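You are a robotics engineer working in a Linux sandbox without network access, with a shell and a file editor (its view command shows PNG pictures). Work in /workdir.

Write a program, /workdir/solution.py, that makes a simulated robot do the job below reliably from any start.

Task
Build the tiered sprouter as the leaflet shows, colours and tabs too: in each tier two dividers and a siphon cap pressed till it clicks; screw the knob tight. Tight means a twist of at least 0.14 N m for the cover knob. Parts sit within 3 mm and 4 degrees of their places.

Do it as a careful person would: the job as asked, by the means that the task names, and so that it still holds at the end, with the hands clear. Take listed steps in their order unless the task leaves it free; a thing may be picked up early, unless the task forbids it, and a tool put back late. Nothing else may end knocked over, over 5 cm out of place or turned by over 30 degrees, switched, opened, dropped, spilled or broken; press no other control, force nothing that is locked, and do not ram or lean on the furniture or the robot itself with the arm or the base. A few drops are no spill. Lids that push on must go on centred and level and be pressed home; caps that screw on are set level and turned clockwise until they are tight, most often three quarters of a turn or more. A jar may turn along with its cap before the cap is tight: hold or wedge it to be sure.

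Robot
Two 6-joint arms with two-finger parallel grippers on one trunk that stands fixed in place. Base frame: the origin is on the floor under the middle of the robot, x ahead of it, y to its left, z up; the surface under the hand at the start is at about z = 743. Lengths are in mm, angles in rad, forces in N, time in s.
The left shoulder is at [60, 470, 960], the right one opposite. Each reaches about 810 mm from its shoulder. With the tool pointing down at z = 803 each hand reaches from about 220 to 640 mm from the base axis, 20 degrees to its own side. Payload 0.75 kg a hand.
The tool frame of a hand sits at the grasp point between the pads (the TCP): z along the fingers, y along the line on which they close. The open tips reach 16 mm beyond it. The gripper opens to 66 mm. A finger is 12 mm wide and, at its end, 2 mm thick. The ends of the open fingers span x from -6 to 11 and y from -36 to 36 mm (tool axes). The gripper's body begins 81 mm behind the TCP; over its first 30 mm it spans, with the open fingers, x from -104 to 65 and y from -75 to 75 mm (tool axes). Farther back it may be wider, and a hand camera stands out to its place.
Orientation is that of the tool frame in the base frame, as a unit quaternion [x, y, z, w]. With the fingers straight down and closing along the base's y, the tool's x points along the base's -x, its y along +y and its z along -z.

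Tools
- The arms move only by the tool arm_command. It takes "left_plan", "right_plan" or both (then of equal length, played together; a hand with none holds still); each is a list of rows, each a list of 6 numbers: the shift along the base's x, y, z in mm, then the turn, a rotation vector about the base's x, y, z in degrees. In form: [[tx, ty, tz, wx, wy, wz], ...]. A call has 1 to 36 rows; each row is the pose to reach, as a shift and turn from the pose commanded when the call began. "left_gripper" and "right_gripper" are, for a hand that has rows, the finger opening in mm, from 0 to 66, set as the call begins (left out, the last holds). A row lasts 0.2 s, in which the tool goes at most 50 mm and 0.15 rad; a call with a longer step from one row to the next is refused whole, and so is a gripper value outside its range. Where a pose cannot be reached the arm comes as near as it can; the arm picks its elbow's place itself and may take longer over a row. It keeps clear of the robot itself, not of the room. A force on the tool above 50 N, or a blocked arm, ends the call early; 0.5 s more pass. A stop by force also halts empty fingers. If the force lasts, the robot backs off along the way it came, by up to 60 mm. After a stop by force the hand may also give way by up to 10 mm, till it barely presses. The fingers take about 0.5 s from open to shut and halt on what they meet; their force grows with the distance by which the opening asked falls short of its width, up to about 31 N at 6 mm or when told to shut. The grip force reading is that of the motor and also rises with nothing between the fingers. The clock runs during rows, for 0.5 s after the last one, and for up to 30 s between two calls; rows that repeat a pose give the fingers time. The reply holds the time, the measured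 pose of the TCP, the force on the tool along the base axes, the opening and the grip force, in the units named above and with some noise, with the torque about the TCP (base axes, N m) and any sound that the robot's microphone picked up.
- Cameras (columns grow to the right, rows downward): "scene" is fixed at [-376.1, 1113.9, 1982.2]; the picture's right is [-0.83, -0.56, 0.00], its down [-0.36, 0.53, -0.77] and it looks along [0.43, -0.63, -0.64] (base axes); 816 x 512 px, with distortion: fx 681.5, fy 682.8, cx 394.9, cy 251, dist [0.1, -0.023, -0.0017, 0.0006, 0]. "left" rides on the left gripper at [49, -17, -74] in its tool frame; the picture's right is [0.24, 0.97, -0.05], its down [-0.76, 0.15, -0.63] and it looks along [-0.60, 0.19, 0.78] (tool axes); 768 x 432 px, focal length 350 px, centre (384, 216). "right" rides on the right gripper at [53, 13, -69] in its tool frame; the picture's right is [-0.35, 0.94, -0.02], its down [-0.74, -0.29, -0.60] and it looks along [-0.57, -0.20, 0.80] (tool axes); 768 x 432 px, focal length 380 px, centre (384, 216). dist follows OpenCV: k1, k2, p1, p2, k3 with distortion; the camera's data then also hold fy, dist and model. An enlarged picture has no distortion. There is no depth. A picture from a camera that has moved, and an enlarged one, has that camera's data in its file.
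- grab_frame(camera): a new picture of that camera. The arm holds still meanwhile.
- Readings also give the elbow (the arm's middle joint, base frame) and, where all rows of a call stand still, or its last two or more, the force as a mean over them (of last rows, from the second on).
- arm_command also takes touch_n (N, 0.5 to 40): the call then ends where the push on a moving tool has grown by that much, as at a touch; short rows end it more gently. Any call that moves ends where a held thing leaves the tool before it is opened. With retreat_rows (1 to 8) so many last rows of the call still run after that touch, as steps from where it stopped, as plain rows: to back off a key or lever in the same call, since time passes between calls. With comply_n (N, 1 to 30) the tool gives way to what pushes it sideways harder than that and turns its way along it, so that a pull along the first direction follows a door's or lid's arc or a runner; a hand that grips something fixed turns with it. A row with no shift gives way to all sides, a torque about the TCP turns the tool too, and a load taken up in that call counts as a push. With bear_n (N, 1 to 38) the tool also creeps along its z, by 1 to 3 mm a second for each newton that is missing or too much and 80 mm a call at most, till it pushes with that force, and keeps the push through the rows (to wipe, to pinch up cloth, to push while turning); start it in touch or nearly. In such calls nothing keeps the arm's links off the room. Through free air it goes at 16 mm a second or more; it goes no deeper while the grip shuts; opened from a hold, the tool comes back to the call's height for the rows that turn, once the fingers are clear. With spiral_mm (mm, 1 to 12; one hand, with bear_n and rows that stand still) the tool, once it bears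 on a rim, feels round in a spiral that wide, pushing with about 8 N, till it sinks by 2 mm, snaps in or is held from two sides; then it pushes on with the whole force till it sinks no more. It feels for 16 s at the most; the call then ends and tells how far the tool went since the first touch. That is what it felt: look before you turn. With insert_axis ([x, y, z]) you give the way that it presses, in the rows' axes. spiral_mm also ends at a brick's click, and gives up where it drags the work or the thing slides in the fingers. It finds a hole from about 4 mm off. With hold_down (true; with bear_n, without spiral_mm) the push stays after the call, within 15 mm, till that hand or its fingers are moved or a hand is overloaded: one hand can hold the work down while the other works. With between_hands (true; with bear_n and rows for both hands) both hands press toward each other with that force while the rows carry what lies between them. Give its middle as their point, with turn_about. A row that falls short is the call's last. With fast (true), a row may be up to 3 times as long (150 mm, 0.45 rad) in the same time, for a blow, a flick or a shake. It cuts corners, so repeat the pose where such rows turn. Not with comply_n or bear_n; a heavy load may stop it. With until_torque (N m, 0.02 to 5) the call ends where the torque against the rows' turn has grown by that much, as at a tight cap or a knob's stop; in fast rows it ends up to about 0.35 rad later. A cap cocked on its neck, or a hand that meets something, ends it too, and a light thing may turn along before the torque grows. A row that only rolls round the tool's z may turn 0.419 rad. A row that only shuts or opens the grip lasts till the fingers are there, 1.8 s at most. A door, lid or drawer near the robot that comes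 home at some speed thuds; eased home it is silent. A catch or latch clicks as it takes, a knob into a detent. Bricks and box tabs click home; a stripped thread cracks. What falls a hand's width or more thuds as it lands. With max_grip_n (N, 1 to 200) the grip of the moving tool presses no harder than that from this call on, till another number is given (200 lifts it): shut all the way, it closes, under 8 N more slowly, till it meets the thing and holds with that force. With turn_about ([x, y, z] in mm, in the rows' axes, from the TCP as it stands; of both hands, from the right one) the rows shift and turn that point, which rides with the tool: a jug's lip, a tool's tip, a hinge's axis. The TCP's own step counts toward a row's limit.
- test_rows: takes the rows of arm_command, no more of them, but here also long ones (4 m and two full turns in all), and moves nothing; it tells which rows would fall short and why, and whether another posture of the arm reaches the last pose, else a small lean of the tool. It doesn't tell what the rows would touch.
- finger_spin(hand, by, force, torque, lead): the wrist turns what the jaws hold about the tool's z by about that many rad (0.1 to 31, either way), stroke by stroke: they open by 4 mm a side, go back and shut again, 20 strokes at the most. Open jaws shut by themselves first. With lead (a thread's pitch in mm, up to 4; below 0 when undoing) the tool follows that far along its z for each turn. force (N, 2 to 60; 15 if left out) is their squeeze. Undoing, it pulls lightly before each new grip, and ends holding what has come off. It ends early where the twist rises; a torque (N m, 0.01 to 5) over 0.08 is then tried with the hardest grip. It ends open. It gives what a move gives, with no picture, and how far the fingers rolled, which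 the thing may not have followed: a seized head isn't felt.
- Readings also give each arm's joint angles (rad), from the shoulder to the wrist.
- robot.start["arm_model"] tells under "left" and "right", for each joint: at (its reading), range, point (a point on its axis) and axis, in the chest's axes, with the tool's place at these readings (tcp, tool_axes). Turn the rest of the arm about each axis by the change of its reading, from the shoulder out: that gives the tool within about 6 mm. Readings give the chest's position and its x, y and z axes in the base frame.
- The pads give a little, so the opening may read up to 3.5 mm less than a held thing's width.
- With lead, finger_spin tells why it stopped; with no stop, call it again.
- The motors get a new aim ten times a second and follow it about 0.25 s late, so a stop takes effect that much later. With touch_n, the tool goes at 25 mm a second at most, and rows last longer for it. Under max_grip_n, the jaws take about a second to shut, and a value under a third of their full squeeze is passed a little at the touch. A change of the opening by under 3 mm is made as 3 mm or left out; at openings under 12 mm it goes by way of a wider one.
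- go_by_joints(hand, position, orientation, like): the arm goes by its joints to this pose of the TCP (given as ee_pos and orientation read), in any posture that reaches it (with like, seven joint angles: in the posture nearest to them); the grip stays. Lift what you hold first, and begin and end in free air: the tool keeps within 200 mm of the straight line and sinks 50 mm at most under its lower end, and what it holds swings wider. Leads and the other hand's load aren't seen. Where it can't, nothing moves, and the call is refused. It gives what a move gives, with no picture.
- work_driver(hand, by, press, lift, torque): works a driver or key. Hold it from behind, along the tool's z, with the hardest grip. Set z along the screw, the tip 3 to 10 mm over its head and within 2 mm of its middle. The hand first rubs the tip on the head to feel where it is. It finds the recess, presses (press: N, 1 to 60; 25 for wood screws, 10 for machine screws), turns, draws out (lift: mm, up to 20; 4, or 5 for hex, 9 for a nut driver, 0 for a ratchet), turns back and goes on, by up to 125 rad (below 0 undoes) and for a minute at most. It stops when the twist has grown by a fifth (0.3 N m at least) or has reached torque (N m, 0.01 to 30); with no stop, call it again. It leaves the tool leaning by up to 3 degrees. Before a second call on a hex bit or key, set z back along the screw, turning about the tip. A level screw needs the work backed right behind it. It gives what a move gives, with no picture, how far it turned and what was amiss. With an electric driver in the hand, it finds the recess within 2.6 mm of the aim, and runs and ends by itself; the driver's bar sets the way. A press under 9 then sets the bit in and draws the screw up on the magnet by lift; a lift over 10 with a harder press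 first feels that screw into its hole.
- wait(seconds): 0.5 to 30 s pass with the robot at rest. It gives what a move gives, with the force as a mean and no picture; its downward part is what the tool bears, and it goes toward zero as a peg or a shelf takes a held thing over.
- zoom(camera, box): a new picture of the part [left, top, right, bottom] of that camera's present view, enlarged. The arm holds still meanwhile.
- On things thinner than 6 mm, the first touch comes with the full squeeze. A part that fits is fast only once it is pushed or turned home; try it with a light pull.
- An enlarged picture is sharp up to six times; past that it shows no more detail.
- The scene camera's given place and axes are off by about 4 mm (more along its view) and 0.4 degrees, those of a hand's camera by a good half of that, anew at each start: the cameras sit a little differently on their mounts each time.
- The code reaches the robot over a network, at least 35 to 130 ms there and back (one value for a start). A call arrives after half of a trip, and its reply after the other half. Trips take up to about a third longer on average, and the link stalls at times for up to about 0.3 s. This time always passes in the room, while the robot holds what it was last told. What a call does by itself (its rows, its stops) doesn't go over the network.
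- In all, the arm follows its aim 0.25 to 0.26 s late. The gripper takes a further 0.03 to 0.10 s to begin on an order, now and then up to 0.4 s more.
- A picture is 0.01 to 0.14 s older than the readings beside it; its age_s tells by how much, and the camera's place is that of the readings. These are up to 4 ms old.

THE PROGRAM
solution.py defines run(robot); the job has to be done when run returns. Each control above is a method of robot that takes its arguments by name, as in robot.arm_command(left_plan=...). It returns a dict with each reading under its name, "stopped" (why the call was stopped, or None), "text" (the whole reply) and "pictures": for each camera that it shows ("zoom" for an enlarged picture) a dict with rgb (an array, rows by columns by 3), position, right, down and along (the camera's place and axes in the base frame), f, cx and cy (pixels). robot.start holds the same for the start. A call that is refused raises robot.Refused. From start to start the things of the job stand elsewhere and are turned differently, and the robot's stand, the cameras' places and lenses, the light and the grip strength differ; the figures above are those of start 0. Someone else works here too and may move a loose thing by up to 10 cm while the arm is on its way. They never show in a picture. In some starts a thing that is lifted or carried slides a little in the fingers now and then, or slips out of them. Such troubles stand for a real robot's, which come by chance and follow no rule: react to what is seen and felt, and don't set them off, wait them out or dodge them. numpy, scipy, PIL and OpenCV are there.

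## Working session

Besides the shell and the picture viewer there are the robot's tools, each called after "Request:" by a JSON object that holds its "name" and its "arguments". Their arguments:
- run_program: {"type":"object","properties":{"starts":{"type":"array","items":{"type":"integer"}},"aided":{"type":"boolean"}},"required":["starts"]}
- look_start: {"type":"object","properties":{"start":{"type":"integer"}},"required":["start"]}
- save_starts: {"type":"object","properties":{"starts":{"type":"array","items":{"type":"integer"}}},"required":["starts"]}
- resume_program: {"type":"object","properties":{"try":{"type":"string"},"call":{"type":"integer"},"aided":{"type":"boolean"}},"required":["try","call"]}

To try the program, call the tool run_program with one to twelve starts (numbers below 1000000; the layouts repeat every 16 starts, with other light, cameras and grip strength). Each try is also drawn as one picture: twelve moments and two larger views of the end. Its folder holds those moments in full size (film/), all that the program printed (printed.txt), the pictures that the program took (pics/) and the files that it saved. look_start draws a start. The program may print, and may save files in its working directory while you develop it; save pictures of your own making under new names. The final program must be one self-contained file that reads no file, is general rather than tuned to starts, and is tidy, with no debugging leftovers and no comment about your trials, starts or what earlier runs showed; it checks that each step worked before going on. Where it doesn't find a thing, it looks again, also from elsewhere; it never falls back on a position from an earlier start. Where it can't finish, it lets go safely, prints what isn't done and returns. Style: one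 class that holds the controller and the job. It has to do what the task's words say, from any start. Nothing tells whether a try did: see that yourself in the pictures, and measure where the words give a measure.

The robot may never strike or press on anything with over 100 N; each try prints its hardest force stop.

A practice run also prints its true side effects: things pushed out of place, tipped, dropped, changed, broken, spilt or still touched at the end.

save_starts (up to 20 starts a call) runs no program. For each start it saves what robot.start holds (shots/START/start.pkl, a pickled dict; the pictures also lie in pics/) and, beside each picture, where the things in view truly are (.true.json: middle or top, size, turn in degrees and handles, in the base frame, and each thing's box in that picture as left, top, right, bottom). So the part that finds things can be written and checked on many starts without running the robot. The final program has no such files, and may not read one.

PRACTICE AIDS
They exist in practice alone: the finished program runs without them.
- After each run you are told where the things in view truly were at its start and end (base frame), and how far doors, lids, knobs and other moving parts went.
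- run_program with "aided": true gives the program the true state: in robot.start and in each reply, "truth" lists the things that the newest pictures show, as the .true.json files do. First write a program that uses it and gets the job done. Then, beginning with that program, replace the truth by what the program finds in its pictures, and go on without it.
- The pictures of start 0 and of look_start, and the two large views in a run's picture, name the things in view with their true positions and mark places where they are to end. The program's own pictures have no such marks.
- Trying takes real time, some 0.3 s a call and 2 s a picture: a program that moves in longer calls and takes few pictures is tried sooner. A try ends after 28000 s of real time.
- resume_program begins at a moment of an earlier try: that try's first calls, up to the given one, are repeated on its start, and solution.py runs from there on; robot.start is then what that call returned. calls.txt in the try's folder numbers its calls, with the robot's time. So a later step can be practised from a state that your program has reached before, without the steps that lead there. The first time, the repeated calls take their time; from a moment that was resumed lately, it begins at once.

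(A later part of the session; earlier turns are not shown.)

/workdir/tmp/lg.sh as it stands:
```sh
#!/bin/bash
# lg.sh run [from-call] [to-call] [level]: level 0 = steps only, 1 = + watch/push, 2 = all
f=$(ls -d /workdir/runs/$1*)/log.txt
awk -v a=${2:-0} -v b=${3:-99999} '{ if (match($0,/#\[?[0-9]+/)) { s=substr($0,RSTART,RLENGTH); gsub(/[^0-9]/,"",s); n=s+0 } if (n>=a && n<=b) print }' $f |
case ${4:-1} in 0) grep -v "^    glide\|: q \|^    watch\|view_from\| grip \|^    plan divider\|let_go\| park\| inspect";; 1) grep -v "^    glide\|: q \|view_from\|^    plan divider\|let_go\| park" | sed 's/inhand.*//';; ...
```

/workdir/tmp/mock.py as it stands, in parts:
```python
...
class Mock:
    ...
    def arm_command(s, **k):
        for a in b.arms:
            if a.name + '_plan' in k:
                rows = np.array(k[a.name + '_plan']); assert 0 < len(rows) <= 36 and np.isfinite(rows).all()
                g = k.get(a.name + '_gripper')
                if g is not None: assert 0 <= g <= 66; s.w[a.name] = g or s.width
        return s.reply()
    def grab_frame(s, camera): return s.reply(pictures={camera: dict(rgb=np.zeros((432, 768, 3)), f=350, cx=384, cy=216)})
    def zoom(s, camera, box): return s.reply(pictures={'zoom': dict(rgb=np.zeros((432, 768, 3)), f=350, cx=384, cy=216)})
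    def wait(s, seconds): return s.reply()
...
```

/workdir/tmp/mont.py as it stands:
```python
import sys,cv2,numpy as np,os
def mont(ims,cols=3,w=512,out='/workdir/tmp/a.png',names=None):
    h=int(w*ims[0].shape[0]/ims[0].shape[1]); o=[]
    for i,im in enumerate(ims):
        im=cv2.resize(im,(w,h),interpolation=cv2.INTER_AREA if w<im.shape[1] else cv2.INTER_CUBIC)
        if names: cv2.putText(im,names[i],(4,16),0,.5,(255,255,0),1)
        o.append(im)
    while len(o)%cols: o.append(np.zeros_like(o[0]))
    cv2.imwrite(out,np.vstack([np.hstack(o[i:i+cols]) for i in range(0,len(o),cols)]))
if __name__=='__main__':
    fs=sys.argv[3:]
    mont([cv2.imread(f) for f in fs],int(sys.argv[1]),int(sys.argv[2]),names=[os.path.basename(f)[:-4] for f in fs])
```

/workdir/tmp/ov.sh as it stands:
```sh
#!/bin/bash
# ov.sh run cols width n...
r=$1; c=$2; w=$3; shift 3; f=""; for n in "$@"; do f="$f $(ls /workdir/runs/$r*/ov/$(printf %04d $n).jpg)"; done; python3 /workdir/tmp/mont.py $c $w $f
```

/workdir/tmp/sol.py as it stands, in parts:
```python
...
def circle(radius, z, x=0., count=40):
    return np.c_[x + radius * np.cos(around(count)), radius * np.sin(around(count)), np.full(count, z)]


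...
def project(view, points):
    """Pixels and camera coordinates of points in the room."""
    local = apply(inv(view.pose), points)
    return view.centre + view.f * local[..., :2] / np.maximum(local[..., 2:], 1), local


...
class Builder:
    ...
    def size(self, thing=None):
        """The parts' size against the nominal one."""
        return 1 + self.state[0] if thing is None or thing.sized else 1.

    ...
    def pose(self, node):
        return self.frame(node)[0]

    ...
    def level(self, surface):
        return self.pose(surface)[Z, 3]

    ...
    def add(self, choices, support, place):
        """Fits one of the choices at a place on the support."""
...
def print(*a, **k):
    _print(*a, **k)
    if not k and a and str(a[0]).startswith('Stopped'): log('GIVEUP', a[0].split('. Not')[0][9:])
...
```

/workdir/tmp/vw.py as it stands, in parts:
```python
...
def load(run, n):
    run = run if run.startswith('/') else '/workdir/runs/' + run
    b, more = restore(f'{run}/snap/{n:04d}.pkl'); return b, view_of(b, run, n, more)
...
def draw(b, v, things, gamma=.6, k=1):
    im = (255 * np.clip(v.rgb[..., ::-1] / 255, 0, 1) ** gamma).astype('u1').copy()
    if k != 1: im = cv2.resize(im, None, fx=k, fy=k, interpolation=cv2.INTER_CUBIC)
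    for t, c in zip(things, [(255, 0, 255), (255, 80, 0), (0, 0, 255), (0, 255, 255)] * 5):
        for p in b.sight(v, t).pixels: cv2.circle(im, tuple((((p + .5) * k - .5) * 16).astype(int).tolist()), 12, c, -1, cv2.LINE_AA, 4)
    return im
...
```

View /workdir/tmp/a.png

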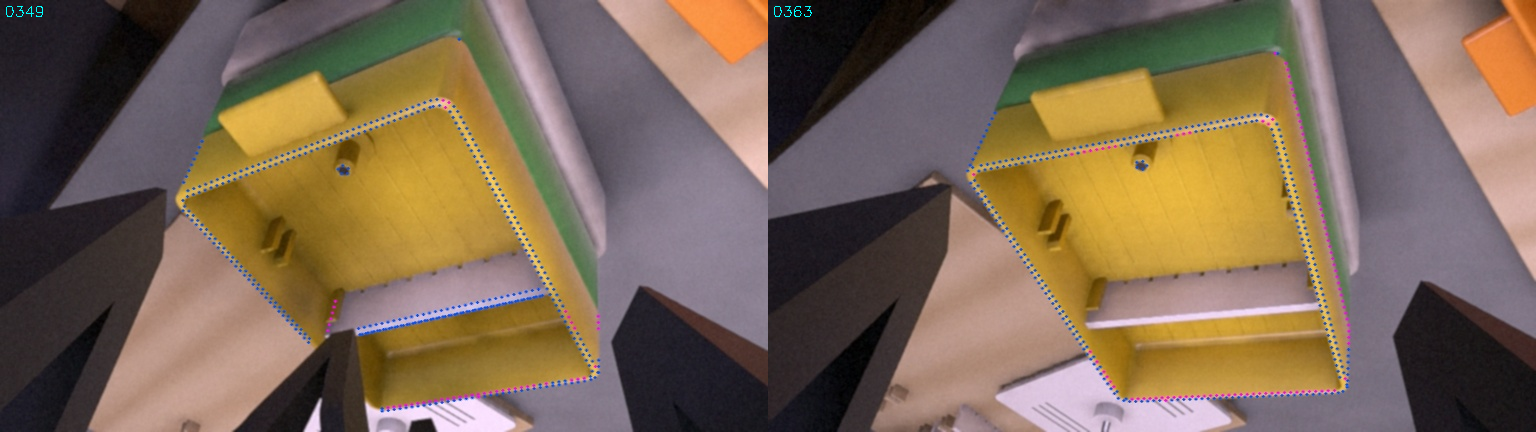

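```bash
cd /workdir/tmp && cat > th.py <<'E'
# truth history: th.py run name [from] [to]
from sol import *
import sys,glob
seen=set()
for f in sorted(glob.glob(f'../runs/{sys.argv[1]}/snap/[0-9]*.pkl')):
    n=int(f[-8:-4])
    if len(sys.argv)>3 and not int(sys.argv[3])<=n<=int(sys.argv[4]): continue
    T=pickle.load(open(f,'rb'))[1]['truth']
    for t in T:
        if sys.argv[2] in t['name']:
            k=(*t['centre'],t.get('tilt') or 0)
            if not any(norm(np.subtract(k,s))<3 for s in seen): seen.add(k); print(n,t['name'],k,t['yaw'])
E
python3 th.py 035_start13 divider 0 640 | grep -v ", 8[0-9][0-9]\.\|, 79[0-9]\."; W=140 ./lg.sh 035_start13 56 125 2 | grep -v ": q \| roll \|line_up\|let_go\|watch\|plan div" | head -50
```

```text
4 bed divider (350.0, -395.0, 758.0, 0) 86.0
4 bed divider (348.0, -425.0, 758.0, 0) 93.0
4 bed divider (313.0, -455.0, 758.0, 0) 92.0
4 bed divider (464.0, -397.0, 758.0, 0) 96.0
4 bed divider (489.0, -427.0, 758.0, 0) 82.0
4 bed divider (451.0, -484.0, 758.0, 0) 99.0
4 divider board (411.0, -345.0, 748.0, 0) -94.0
122 bed divider (351.0, -380.0, 749.0, 90) 70.0
122 bed divider (347.0, -418.0, 751.0, 77) 86.0
122 bed divider (313.0, -456.0, 784.0, 1) 92.0
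122 bed divider (463.0, -384.0, 749.0, 90) 78.0
122 bed divider (454.0, -490.0, 749.0, 90) 71.0
450 bed divider (489.0, -426.0, 781.0, 0) 81.0
#56 t=147 place_base
    plan base: right cost 6.9 tilts 0 0 w 5.2 goal [330. -10. 739.] lean 0 yaw -15 cpu 0.0
#56 t=147 pick .
    glide x2 off [-0.4 -0.2 -1.2] [ 0.  -0.5 -0.1] F [2.2 1.3 2. ] w 26.0
    glide x1 off [-0.2 -0.1  0.5] [-0.2 -0.3  0.1] F [-0.6 -1.   1.8] w 26.0
    #63 grip (0,) w 7.3 N 27.0 F [-1.8 -2.4  4.3]
    !! lag [ 0. 31. -0. -0.  3.  0.] [  4.8   4.1 -11.5]
    glide x2 off [-2.2 -2.9 -7.8] [-0.7  0.5  0.1] F [  5.9   5.6 -10.5] w 7.3
#65 t=161 set_down . [330.0, -10.0, 739.0]
    glide x1 off [-0.3 -0.5 -0.1] [-0.2  0.1  0.4] F [ 4.9  6.6 -6.9] w 7.3
    glide x1 off [0.  0.4 4.1] [ 0.2 -0.1  0.3] F [ 0. -2.  6.] w 7.3
    #71 grip ((25.725801444361736),) w 25.5 N 0.0 F [0.8 0.7 0. ]
    glide x1 off [-0.4 -0.7 -3.2] [-0.2  0.1 -0.2] F [-1.1 -1.  -4. ] w 25.5
    #73 grip (66.0,) w 65.5 N 0.1 F [ 0.9  0.1 -3.9]
#74 t=173 view_from right [329.53, -8.61, 759.38] 240 55 0.34
#76 t=175 view_from right [329.53, -8.61, 759.38] 240 55 1.74
#78 t=179 park right
#79 t=184 view_from left [329.53, -8.61, 759.38] 240 55 -1.76
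#81 t=187 view_from left [329.53, -8.61, 759.38] 240 55 -0.36
#83 t=191 add ['green tier'] base [0.0, 0.0, 36.0]
    plan green tier: right cost 1.9 tilts 0 0 w 2.3 goal [331.  -8. 774.] lean 0 yaw -14 cpu 0.0
#83 t=191 view_from left [330.52, -7.58, 768.76] 310 40 -1.06 .
#84 t=194 pick .
    glide x2 off [0.7 0.2 0.3] [0.2 0.1 0.3] F [2.1 1.8 1.2] w 21.6
    glide x2 off [-0.2  0.5 -1.1] [ 0.1  0.6 -0.4] F [ 0.3 -0.6  1.8] w 21.6
    #92 grip (0,) w 2.3 N 26.6 F [0.4 0.7 0.8]
    glide x1 off [-2.1 -0.4 -4.1] [-0.2  0.1 -0.2] F [ 5.3  2.2 -5.4] w 2.3
#93 t=207 seat .
#97 t=210 thread . 6 1.6
    glide x1 off [0.7 0.4 0.6] [-0.3 -0.2  0.4] F [1.3 0.8 0.3] w 2.3
    glide x1 off [-0.2  0.1 -0.4] [-0.4  0.2  0. ] F [0.3 0.3 0.1] w 2.3
    glide x1 off [-0.4 -0.2  0.4] [-0.2  0.1 -0.1] F [0.6 1.7 0.9] w 2.3
    push 2: moved [-0.4  0.1  0.7] z 806.3 F [2.2 1.7 5.4] w 2.3 {'stopped': None}
    glide x1 off [-0.4  0.1  0.8] [-0.1  0.  -0.2] F [2.2 1.7 5.4] w 2.3
    #107 grip ((21.878082139895202),) w 21.3 N 0.0 F [ 0.   0.  -0.1]
    glide x1 off [ 0.1  0.8 -0.9] [-0.5  0.3 -0.1] F [-0.5 -1.  -4.5] w 21.3
    #109 grip (66.0,) w 65.8 N 0.0 F [ 0.6  2.3 -3.3]
#111 t=223 add . green tier [-24.0, 0.0, 8.0]
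#111 t=223 park right
#112 t=228 view_from left [329.7, -6.87, 803.13] 310 40 -1.06 .
#113 t=230 pick .
    glide x1 off [-0.5  0.3 -1.1] [-0.4  0.  -0. ] F [ 1.6 -0.7  1.9] w 17.2
    glide x2 off [ 0.5  0.6 -0.5] [-0.2  0.3  0.5] F [1.3 1.  0.4] w 17.2
    #120 grip (0,) w 2.9 N 26.9 F [ 1.  -0.3  5.5]
    glide x1 off [-0.6 -0.7  0.4] [-0.1 -0.6 -0.1] F [ 4.5  0.6 -3.7] w 2.6
#121 t=240 seat .
#125 t=246 thread . 32 1
    glide x1 off [ 0.2 -0.6 -0.3] [-0.1  0.3  0.3] F [-1.1 -1.8  1.7] w 2.6
```

```bash
cd /workdir && ls runs/035_start13/pics | awk -F_ '$1>112 && $1<175' | grep png | tr '\n' ' '; python3 tmp/mont.py 2 768 $(ls runs/035_start13/pics/{115,117,169,171}_*.png)
```

```text
117_zoom.png 119_zoom.png 120_zoom.png 122_zoom.png 123_zoom.png 127_zoom.png 128_zoom.png 134_zoom.png 135_zoom.png 140_zoom.png 142_zoom.png 148_zoom.png 150_zoom.png 151_zoom.png 153_zoom.png 154_zoom.png 162_zoom.png 163_zoom.png 170_zoom.png 171_zoom.png 174_zoom.png ls: cannot access 'runs/035_start13/pics/115_*.png': No such file or directory
ls: cannot access 'runs/035_start13/pics/169_*.png': No such file or directory
```

View /workdir/tmp/a.png

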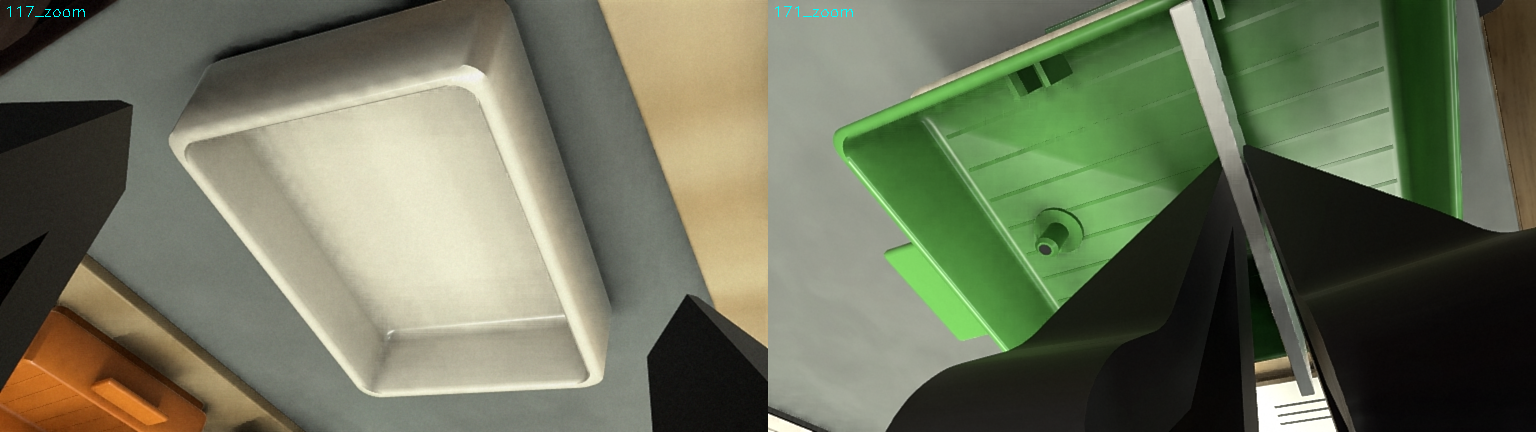

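```bash
cd /workdir && tmp/ov.sh 035_start13 2 768 115 117 169 171; cat tmp/vw.py | head -20
```

```text
# helpers: load a snapshot + its picture as a view
import os, sys, glob, json; os.environ['OFFLINE']='1'; sys.path.insert(0,'/workdir/tmp')
from sol import *
def load(run, n):
    run = run if run.startswith('/') else '/workdir/runs/' + run
    b, more = restore(f'{run}/snap/{n:04d}.pkl'); return b, view_of(b, run, n, more)
def view_of(b, run, n, more=None):
    run = run if run.startswith('/') else '/workdir/runs/' + run
    more = more or pickle.load(open(f'{run}/snap/{n:04d}.pkl', 'rb'))[1]
    arm = b.left if more['arm'] == 'left' else b.right
    snaps = sorted(int(os.path.basename(p)[:4]) for p in glob.glob(f'{run}/snap/[0-9]*.pkl'))
    pics = sorted(glob.glob(f'{run}/pics/*.png'), key=lambda p: int(os.path.basename(p).split('_')[0]))[-len(snaps):]
    rgb = cv2.imread(pics[snaps.index(n)])[..., ::-1]
    v = Record(arm=arm, n=n, pose=b.pose(arm.camera), f=more['f'], centre=more['centre'], size=rgb.shape[1::-1], rgb=cv2.GaussianBlur(rgb.astype('f4'), (0, 0), .7) * getattr(arm, "gains", 1))
    return v
def draw(b, v, things, gamma=.6, k=1):
    im = (255 * np.clip(v.rgb[..., ::-1] / 255, 0, 1) ** gamma).astype('u1').copy()
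    if k != 1: im = cv2.resize(im, None, fx=k, fy=k, interpolation=cv2.INTER_CUBIC)
    for t, c in zip(things, [(255, 0, 255), (255, 80, 0), (0, 0, 255), (0, 255, 255)] * 5):
        for p in b.sight(v, t).pixels: cv2.circle(im, tuple((((p + .5) * k - .5) * 16).astype(int).tolist()), 12, c, -1, cv2.LINE_AA, 4)
```

View /workdir/tmp/a.png

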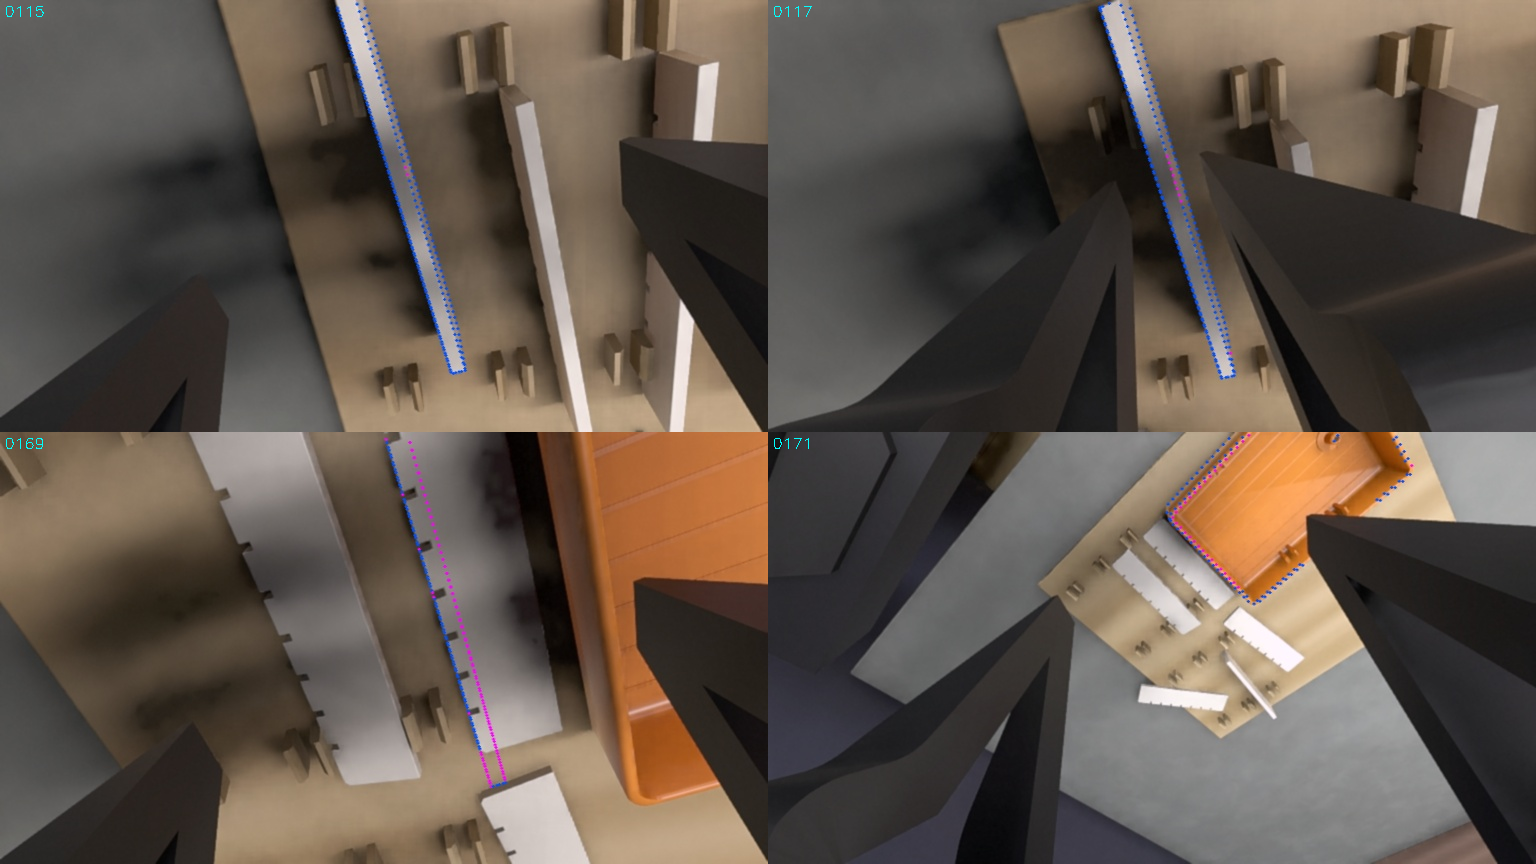

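```bash
cd /workdir && cat > solution.py <<'E'
def run(robot):
    def show(tag):
        robot.zoom(camera='right', box=[200,100,568,307]); r = robot.grab_frame(camera='left')
        print(tag, r['right_width'], r['right_force'], [(t['centre'], t.get('tilt')) for t in r['truth'] if 'divider' in t['name']])
    show('gripped')
    robot.wait(seconds=1); show('later')
    for i in range(3):
        robot.arm_command(right_plan=[[0,0,3,0,0,0],[0,0,6,0,0,0],[0,0,7,0,0,0]]); show('up')
E
```

```text
(no output)
```

Request:
{"name": "resume_program", "arguments": {"try": "035_start13", "call": 120, "aided": true}}

```text
start 13: the program crashed; ended at 239 s after 2 calls; force stops 0; side effects: st right board is still touched; st fence2 is still touched; picture: runs/037_start13/film.png
truly, at the start (base frame, mm): sprouter base middle [445.0, -65.0, 759.0], turned -22.0 degrees; green tier middle [486.0, -264.0, 766.0], turned -79.0 degrees; bed divider middle [350.0, -395.0, 758.0], turned 86.0 degrees; bed divider middle [348.0, -425.0, 758.0], turned 93.0 degrees; yellow tier middle [520.0, 150.0, 767.0], turned 83.0 degrees; bed divider middle [313.0, -455.0, 758.0], turned 92.0 degrees; bed divider middle [464.0, -397.0, 758.0], turned 96.0 degrees; orange tier middle [353.0, -283.0, 766.0], turned 89.0 degrees; bed divider middle [489.0, -427.0, 758.0], turned 82.0 degrees; bed divider middle [451.0, -484.0, 758.0], turned 99.0 degrees; sprouter cover middle [364.0, 189.0, 762.0], turned 74.0 degrees; siphon cap middle [588.0, 313.0, 755.0], turned -179.0 degrees; siphon cap middle [553.0, 365.0, 755.0], turned 80.0 degrees; siphon cap middle [348.0, 381.0, 755.0], turned 63.0 degrees; cover knob middle [401.0, 392.0, 757.0], turned 21.0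 degrees; siphon board middle [462.0, 224.0, 743.0], turned -98.0 degrees
truly, at the end (base frame, mm): sprouter base middle [336.0, -11.0, 759.0], turned -14.0 degrees; green tier middle [344.0, -12.0, 792.0], turned -14.0 degrees; bed divider middle [351.0, -380.0, 749.0], turned 38.0 degrees; bed divider middle [347.0, -418.0, 751.0], turned 86.0 degrees; yellow tier middle [520.0, 150.0, 767.0], turned 83.0 degrees; bed divider middle [313.0, -455.0, 758.0], turned 92.0 degrees; bed divider middle [463.0, -384.0, 749.0], turned 38.0 degrees; orange tier middle [353.0, -283.0, 766.0], turned 89.0 degrees; bed divider middle [489.0, -426.0, 758.0], turned 81.0 degrees; bed divider middle [454.0, -490.0, 749.0], turned 46.0 degrees; sprouter cover middle [364.0, 189.0, 762.0], turned 74.0 degrees; siphon cap middle [588.0, 313.0, 755.0], turned -179.0 degrees; siphon cap middle [553.0, 365.0, 755.0], turned 80.0 degrees; siphon cap middle [348.0, 381.0, 755.0], turned 63.0 degrees; cover knob middle [401.0, 392.0, 757.0], turned 21.0 degrees; divider board middle [411.0, -344.0, 748.0], turned -94.0 degrees
Traceback (most recent call last):
  File "solution.py", line 5, in run
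    show('gripped')
    ~~~~^^^^^^^^^^^
  File "solution.py", line 4, in show
    print(tag, r['right_width'], r['right_force'], [(t['centre'], t.get('tilt')) for t in r['truth'] if 'divider' in t['name']])
               ~^^^^^^^^^^^^^^^
KeyError: 'right_width'
```

```bash
cd /workdir && python3 tmp/mont.py 2 640 $(ls runs/037*/pics/*zoom.png | tail -5 | sed -n '1p;3p;4p;5p')
```

```text
(no output)
```

View /workdir/tmp/a.png

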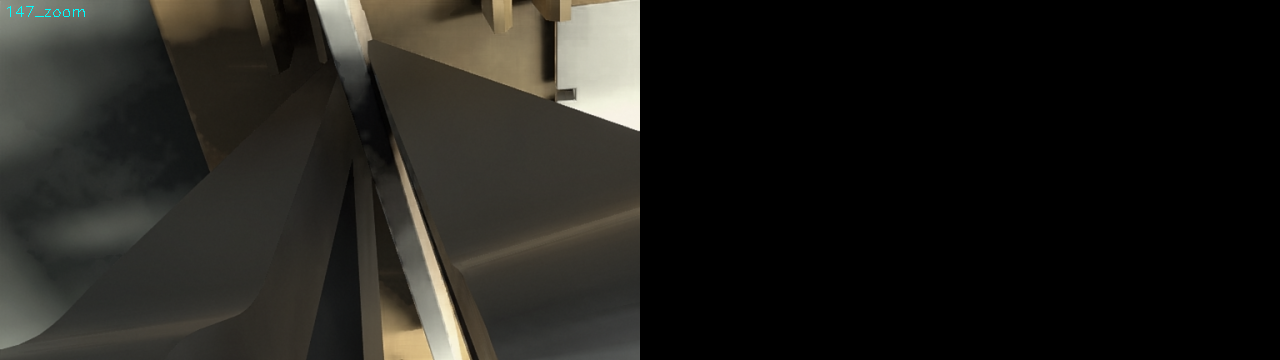

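```bash
cd /workdir/tmp && cat > t8.py <<'E'
from vw import *
from scipy.optimize import least_squares
for n,pairs in ((115,[((512,28),(514,86)),((472,36),(477,93)),((327,67),(334,122))]),(117,[((517,64),(519,121)),((479,71),(484,126)),((641,39),(634,96))])):
    b,v=load('035_start13',n); z=b.level(b.board); 
    for top,bot in pairs:
        r=least_squares(lambda p:np.r_[project(v,np.array([[p[0],p[1],z],[p[0],p[1],z+p[2]]]))[0].ravel()-np.r_[bot,top]],[330,-450,10]); print(r.x,r.cost,b.size())
E
python3 t8.py; W=150 ./lg.sh 035_start7 576 630 2 | grep -v " roll \|line_up\|let_go\|watch\|view_from" | head -48
```

```text
[ 293.8 -421.   -46.9] 486.88682013063396 0.9492680710819473
[ 294.3 -430.2  -75.3] 248.52733609892616 0.9492680710819473
[ 290.5 -469.8  -68.9] 206.84076577255772 0.9492680710819473
[ 295.3 -420.1  -36.6] 389.83401977968134 0.9492883097239859
[ 295.4 -429.2  -50.4] 188.8769788435611 0.9492883097239859
[ 293.8 -394.6   -7.4] 771.6823116407321 0.9492883097239859
#576 t=806 add ['siphon cap 1', 'siphon cap 2', 'siphon cap 3'] orange tier [50.0, 0.0, 10.0]
#576 t=806 restage ['siphon cap 3']
    plan siphon cap 3: left cost 32.2 tilts 38 0 w 20.1 goal [380. 312. 751.] lean 90 yaw 90 cpu 0.1
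#576 t=806 pick .
  #[578] l siphon cap 3: q 0.97 sc 0.98 sh 1.00 su 0 at [723. 291. 753.] err [ 5.4 -9.7  2.2] tilt 89.7/90
    glide x3 off [ 0.8 -0.6  0.3] [-0.  -0.1 -0.3] F [15.4 -2.6 -4.9] w 34.1
  #[582] l siphon cap 3: q 0.97 sc 0.98 sh 1.00 su 0 at [723. 291. 753.] err [ 5.5 -9.9  2. ] tilt 89.7/90
    glide x2 off [-0.5  0.1  0.9] [ 0.3  0.4 -0.2] F [-11.    1.3   2.9] w 34.1
    #585 grip (0,) w 19.4 N 33.0 F [-1.9  0.6  0.7]
    glide x1 off [-0.1 -0.7 -0.7] [-0.1 -0.2 -0.2] F [ 9.8 -1.3 -3.7] w 19.4
#586 t=824 set_down . [380.0, 312.0, 751.0]
  #[588] l siphon cap 3: q 0.91 sc 0.95 sh 0.56 su 2 at [385. 321. 768.] err [ 5.9 -5.4 -0.4] tilt 90.9/90
    glide x1 off [ 1.8 -0.6  1.2] [-0.5 -0.3  0. ] F [ 2.6 -1.4  2. ] w 19.4
    glide x1 off [ 1.1 -0.1  1. ] [-0.4 -0.1  0.1] F [-1.9  1.8  6.9] w 19.4
    #592 grip ((34.12019233551967),) w 34.3 N 0.0 F [ 3.4 -0.7  1.5]
    glide x1 off [-1.6 -0.5 -2.2] [-0.2  0.1  0.3] F [-0.6  1.1 -4.9] w 34.3
    #594 grip (66.0,) w 66.0 N 0.0 F [-0.7  1.7 -4.4]
  #[595] l siphon cap 3: q 0.89 sc 0.92 sh 1.00 su 1 at [380. 321. 751.] err [ 3.5  5.2 -2.1] tilt 89.8/0
#595 t=836 restage ['siphon cap 3']
    plan siphon cap 3: left cost 4.0 tilts 38 44 w 16.1 goal [380. 316. 744.] lean 8 yaw 60 cpu 0.3
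#595 t=836 pick .
  #[597] l siphon cap 3: q 0.97 sc 0.97 sh 1.00 su 1 at [380. 321. 751.] err [ 4.   5.3 -1.7] tilt 89.7/0
    glide x3 off [-0.2 -0.3  0.5] [-0.   0.5 -0.1] F [-0.7  1.1  1.6] w 30.0
  #[601] l siphon cap 3: q 0.95 sc 0.96 sh 1.00 su 0 at [380. 322. 751.] err [ 3.9  5.6 -1.8] tilt 89.7/0
    glide x2 off [-0.3 -0.1 -0. ] [ 0.1 -0.1 -0.2] F [0.8 0.  1.9] w 30.0
    #604 grip (0,) w 14.9 N 33.2 F [-0.7  0.   2.1]
    glide x1 off [ 0.2 -1.2 -0.8] [-0.3 -0.1 -0.3] F [ 5.2 -0.6 -4.8] w 14.9
#605 t=851 set_down . [380.0, 316.0, 743.0]
  #606 arm_command: stopped in row 26 (left hand): the force on the tool passed its limit at 50 N (the readings are from after the stop); the commande
    !! lag [  26.   18.   51. -202.   25.  107.] [-2.5 -3.   2.3]
  #[607] l siphon cap 3: q 0.96 sc 0.96 sh 0.64 su 5 at [331. 346. 752.] err [ 5.1 -5.1  0.3] tilt 16.5/17
  #608 arm_command: stopped in row 7 (left hand): the force on the tool passed its limit at 75 N (the readings are from after the stop); the commanded
    !! lag [   8.    2.   32. -220.   84.  102.] [-2.7 -0.6  3.1]
    glide x1 off [-46.7  26.2  -6.8] [3.9 9.4 8.9] F [-2.7 -0.6  3.1] w 15.6
  #609 arm_command: stopped in row 12 (left hand): the force on the tool passed its limit at 59 N (the readings are from after the stop); the commande
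    !! lag [   1.  -12.   38. -222.   96.   78.] [-0.7 -1.5  1. ]
    glide x1 off [-47.8  26.2  -0.8] [3.6 8.1 9.9] F [-0.7 -1.5  1. ] w 15.1
  #610 arm_command: None stops so far: 3, the hardest at 75 N
  #611 arm_command: None heard: thud, thud, thud, thud | stops so far: 3, the hardest at 75 N
    #611 grip ((30.097057079201917),) w 30.2 N 0.1 F [-0.1  0.2 -0.6]
  #612 arm_command: None stops so far: 3, the hardest at 75 N
    glide x1 off [ 3.7 -3.8  2.9] [-0.7 -0.8 -0.1] F [ 3.4 -3.7 -4.4] w 30.2
  #613 arm_command: None stops so far: 3, the hardest at 75 N
    #613 grip (66.0,) w 66.0 N 0.0 F [ 3.3 -3.9 -4. ]
  #[614] l siphon cap 3: q 0.00 sc 0.00 sh 0.00 su 0 at [380. 316. 753.] err [4.  0.  0.1] tilt 0.0/0
#614 t=868 lose siphon cap 3
  #614 set_down FAILED
#614 t=868 search ['siphon cap 3'] .
```

```bash
cd /workdir/tmp && cat > t8.py <<'E'
from vw import *
b,v=load('035_start13',117); z=b.level(b.board)
im=draw(b,v,[],k=5)
# vertical rulers from board points under chosen pixels
for px in [(640,96),(684,88),(610,97)]:
    d=v.pose[:3,:3]@np.r_[(np.array(px)-v.centre)/v.f,1]; p=v.pose[:3,3]+d*(z-v.pose[2,3])/d[2]
    for h in range(0,16,2):
        q=project(v,p+(0,0,h))[0]; cv2.circle(im,tuple(((q+.5)*5).astype(int).tolist()),4 if h%10==0 else 2,(255,0,255),-1)
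cv2.imwrite('a.png',im[50:560,2900:3700])
E
python3 t8.py
```

```text
(no output)
```

View /workdir/tmp/a.png

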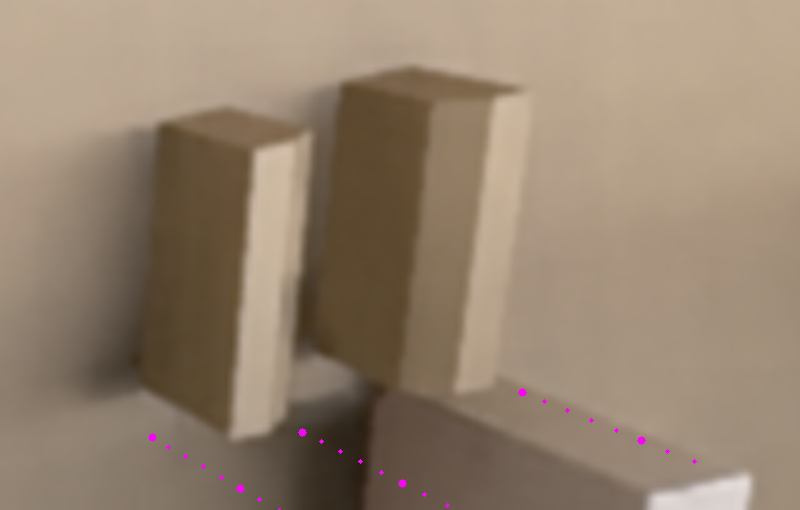

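```bash
cd /workdir/tmp && W=130 ./lg.sh 035_start10 322 366 2 | grep -v " roll \|line_up\|let_go\|view_from\|plan\|glide" | sed "s/inhand.*//; s/{'stopped.*//" | head -32;  W=130 ./lg.sh 035_start5 470 506 2 | grep -v " roll \|line_up\|let_go\|view_from\|plan\|glide" | sed "s/inhand.*//; s/{'stopped.*//" | head -28; python3 th.py 035_start5 siphon\ cap 460 520;  python3 th.py 035_start10 siphon\ cap 320 370
```

```text
  #[326, 327] rl siphon cap 1: q 0.75 sc 0.78 sh 0.74 su 0 at [327. -72. 810.] err [3.2 2.2 0.8] tilt 1.0/1
  #[326, 327] rl green tier: q 0.75 sc 0.83 sh 0.30 su 2 at [338. -31. 800.] err [2.2 2.5 0.7] yaw 0.1 tilt 0.1/0
    watch True off [ 0.3 -0.   9.7] [-0.8 -0.5  0.1] 
    push 2: moved [-0.3 -0.2  1.2] z 815.5 F [ 2.5 -2.5 11. ] w 15.7 
    push 12: moved [-0.1  0.9  0. ] z 815.5 F [  7.4 -14.6  12.5] w 15.7 
    push 18: moved [-1.9  3.5 -0.4] z 815.2 F [-1.5  0.4 16.5] w 15.7 
    push 24: moved [-2.7  6.3 -3.8] z 811.4 F [-2.8  3.7 18.4] w 16.2 
    #333 grip ((30.491574777931746),) w 30.6 N 0.0 F [ 0.6 -1.2  1.5]
#334 t=524 press .
    push 12: moved [-1.1  4.3 -6.1] z 820.6 F [0.6 0.2 7.4] w 0.0 
    push 20: moved [ -1.1  11.  -17.1] z 803.5 F [-3.2  8.   9. ] w 0.0 
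    push 28: moved [-0.1  1.4 -0.6] z 802.9 F [ 3.7 -6.1 28.3] w 0.0 
    push 36: moved [-0.7  1.1 -0.2] z 802.7 F [ 11.3 -20.1  38.8] w 0.0 
  #345 press FAILED
#345 t=546 press .
    push 12: moved [ -2.4   5.3 -13.1] z 814.9 F [ 1.3 -1.   1.9] w 0.0 
    push 20: moved [ -1.8   6.4 -11.5] z 803.3 F [ 0.9 -1.3 12. ] w 0.0 
    push 28: moved [-1.1  2.3 -0.3] z 803.1 F [  7.4 -14.9  27.5] w 0.0 
    push 36: moved [-1.1  2.4 -0. ] z 803.0 F [ 11.7 -21.3  35.4] w 0.0 
  #357 press FAILED
  #357 seat FAILED
#357 t=569 park right
#359 t=580 pick .
  #[361] r siphon cap 1: q 0.15 sc 0.16 sh 1.00 su 4 at [325. -71. 800.] err [ 0.7  2.7 -9.3] tilt 0.1/1
#361 t=584 lose siphon cap 1
  #361 pick FAILED
#361 t=584 search ['siphon cap 1'] .
  #[363] r green tier: q 0.08 sc 0.13 sh 0.63 su 15 at [339. -30. 800.] err [ 18.7 -16.8   0.9] yaw 8.1 tilt 0.1/0
  #[363] r green tier: q 0.16 sc 0.17 sh 0.63 su 38 at [337. -30. 800.] err [ 16.6 -16.7   0.5] yaw 8.3 tilt 0.1/0
  #[365] r green tier: q 0.03 sc 0.11 sh 0.59 su 7 at [338. -30. 800.] err [ 18.4 -17.    0.9] yaw 8.1 tilt 0.1/0
    !! lag [ -1. -41.  -1.   6.   1. -10.] [ 0.3 -0.3  2.3]
  #[472, 473] rl siphon cap 1: q 0.87 sc 0.89 sh 0.69 su 0 at [419.  45. 842.] err [-1.8 -6.6 -2.2] tilt 0.7/0
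  #[472, 473] rl yellow tier: q 0.74 sc 0.79 sh 0.42 su 1 at [379.  58. 833.] err [-2.  -5.8 -0.8] yaw -0.6 tilt 0.1/0
    watch True off [-0.2 -0.2  8.8] [-0.2  0.3 -0.2] 
    push 2: moved [-0.   0.2  0.7] z 850.9 F [-5.1  5.5  3.5] w 15.7 
    push 12: moved [-0.1  0.8 -0.1] z 850.8 F [ 0.1  0.2 12.9] w 15.7 
    push 18: moved [-0.5  0.6 -0.1] z 850.6 F [ 8.2 -9.1 18.6] w 15.7 
    push 24: moved [-0.2  0.9 -0. ] z 850.6 F [  8.5 -10.4  25.2] w 15.7 
    #479 grip ((30.42043172837286),) w 30.8 N 0.0 F [ 0.9 -0.3 -0.1]
#480 t=723 press .
    push 12: moved [-1.1 -0.5 -0.8] z 860.9 F [ 4.2 -6.  15.2] w 0.0 
    push 20: moved [-0.8  1.4 -0.4] z 860.5 F [ 6.5 -7.4 22.4] w 0.0 
    push 28: moved [-1.3  2.1 -0.1] z 860.4 F [  9.4 -12.2  33.1] w 0.0 
    push 36: moved [-2.   2.6 -0. ] z 860.4 F [ 11.1 -14.6  40.6] w 0.0 
  #489 press FAILED
#489 t=742 press .
    push 12: moved [ -4.6   2.8 -12. ] z 848.2 F [-2.8  2.   3.6] w 0.0 
    push 20: moved [ -3.8   3.1 -10.7] z 837.5 F [ 4.2 -7.1 12.4] w 0.0 
    push 28: moved [-0.1  0.5 -0.1] z 837.5 F [ 6.4 -8.4 30. ] w 0.0 
    push 36: moved [-0.5  0.6 -0.1] z 837.3 F [ 11.4 -14.3  38.7] w 0.0 
  #498 press FAILED
  #498 seat FAILED
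#498 t=760 park left
#500 t=767 pick .
  #[502] l siphon cap 1: q 0.11 sc 0.14 sh 1.00 su 1 at [418.  46. 833.] err [ -3.1  -6.1 -10.9] tilt 0.1/0
#502 t=771 lose siphon cap 1
  #502 pick FAILED
#502 t=771 search ['siphon cap 1'] .
  #[504] l yellow tier: q 0.21 sc 0.20 sh 0.58 su 38 at [379.  60. 833.] err [  3.7 -22.9  -1.2] yaw -7.8 tilt 0.1/0
460 siphon cap (423.0, 52.0, 869.0, 0) 133.0
460 siphon cap (657.0, 447.0, 750.0, 90) -161.0
460 siphon cap (323.0, 82.0, 799.0, 0) 132.0
460 siphon cap (465.0, 422.0, 785.0, 0) 121.0
460 siphon cap (466.0, 422.0, 760.0, 0) 121.0
460 siphon cap (470.0, 423.0, 779.0, 8) 120.0
460 siphon cap (656.0, 403.0, 750.0, 90) 12.0
460 siphon cap (323.0, 77.0, 806.0, 0) 134.0
460 siphon cap (322.0, 77.0, 817.0, 0) 134.0
460 siphon cap (321.0, 79.0, 833.0, 3) 134.0
460 siphon cap (457.0, 410.0, 783.0, 0) 120.0
460 siphon cap (458.0, 410.0, 760.0, 0) 120.0
460 siphon cap (388.0, 375.0, 758.0, 90) -83.0
463 siphon cap (421.0, 51.0, 853.0, 0) 133.0
472 siphon cap (421.0, 52.0, 844.0, 0) 133.0
502 siphon cap (416.0, 76.0, 836.0, 0) 105.0
502 siphon cap (315.0, 93.0, 799.0, 0) 139.0
321 siphon cap (668.0, 230.0, 749.0, 90) -24.0
321 siphon cap (590.0, 322.0, 757.0, 89) -80.0
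321 siphon cap (324.0, -72.0, 816.0, 0) -8.0
321 siphon cap (328.0, -74.0, 831.0, 0) -9.0
321 siphon cap (478.0, 320.0, 782.0, 0) -121.0
321 siphon cap (480.0, 320.0, 759.0, 0) -121.0
321 siphon cap (479.0, 323.0, 775.0, 7) -123.0
321 siphon cap (470.0, 321.0, 772.0, 89) 119.0
321 siphon cap (408.0, 349.0, 757.0, 88) -173.0
326 siphon cap (324.0, -74.0, 809.0, 1) -8.0
361 siphon cap (303.0, -52.0, 800.0, 0) 32.0
```

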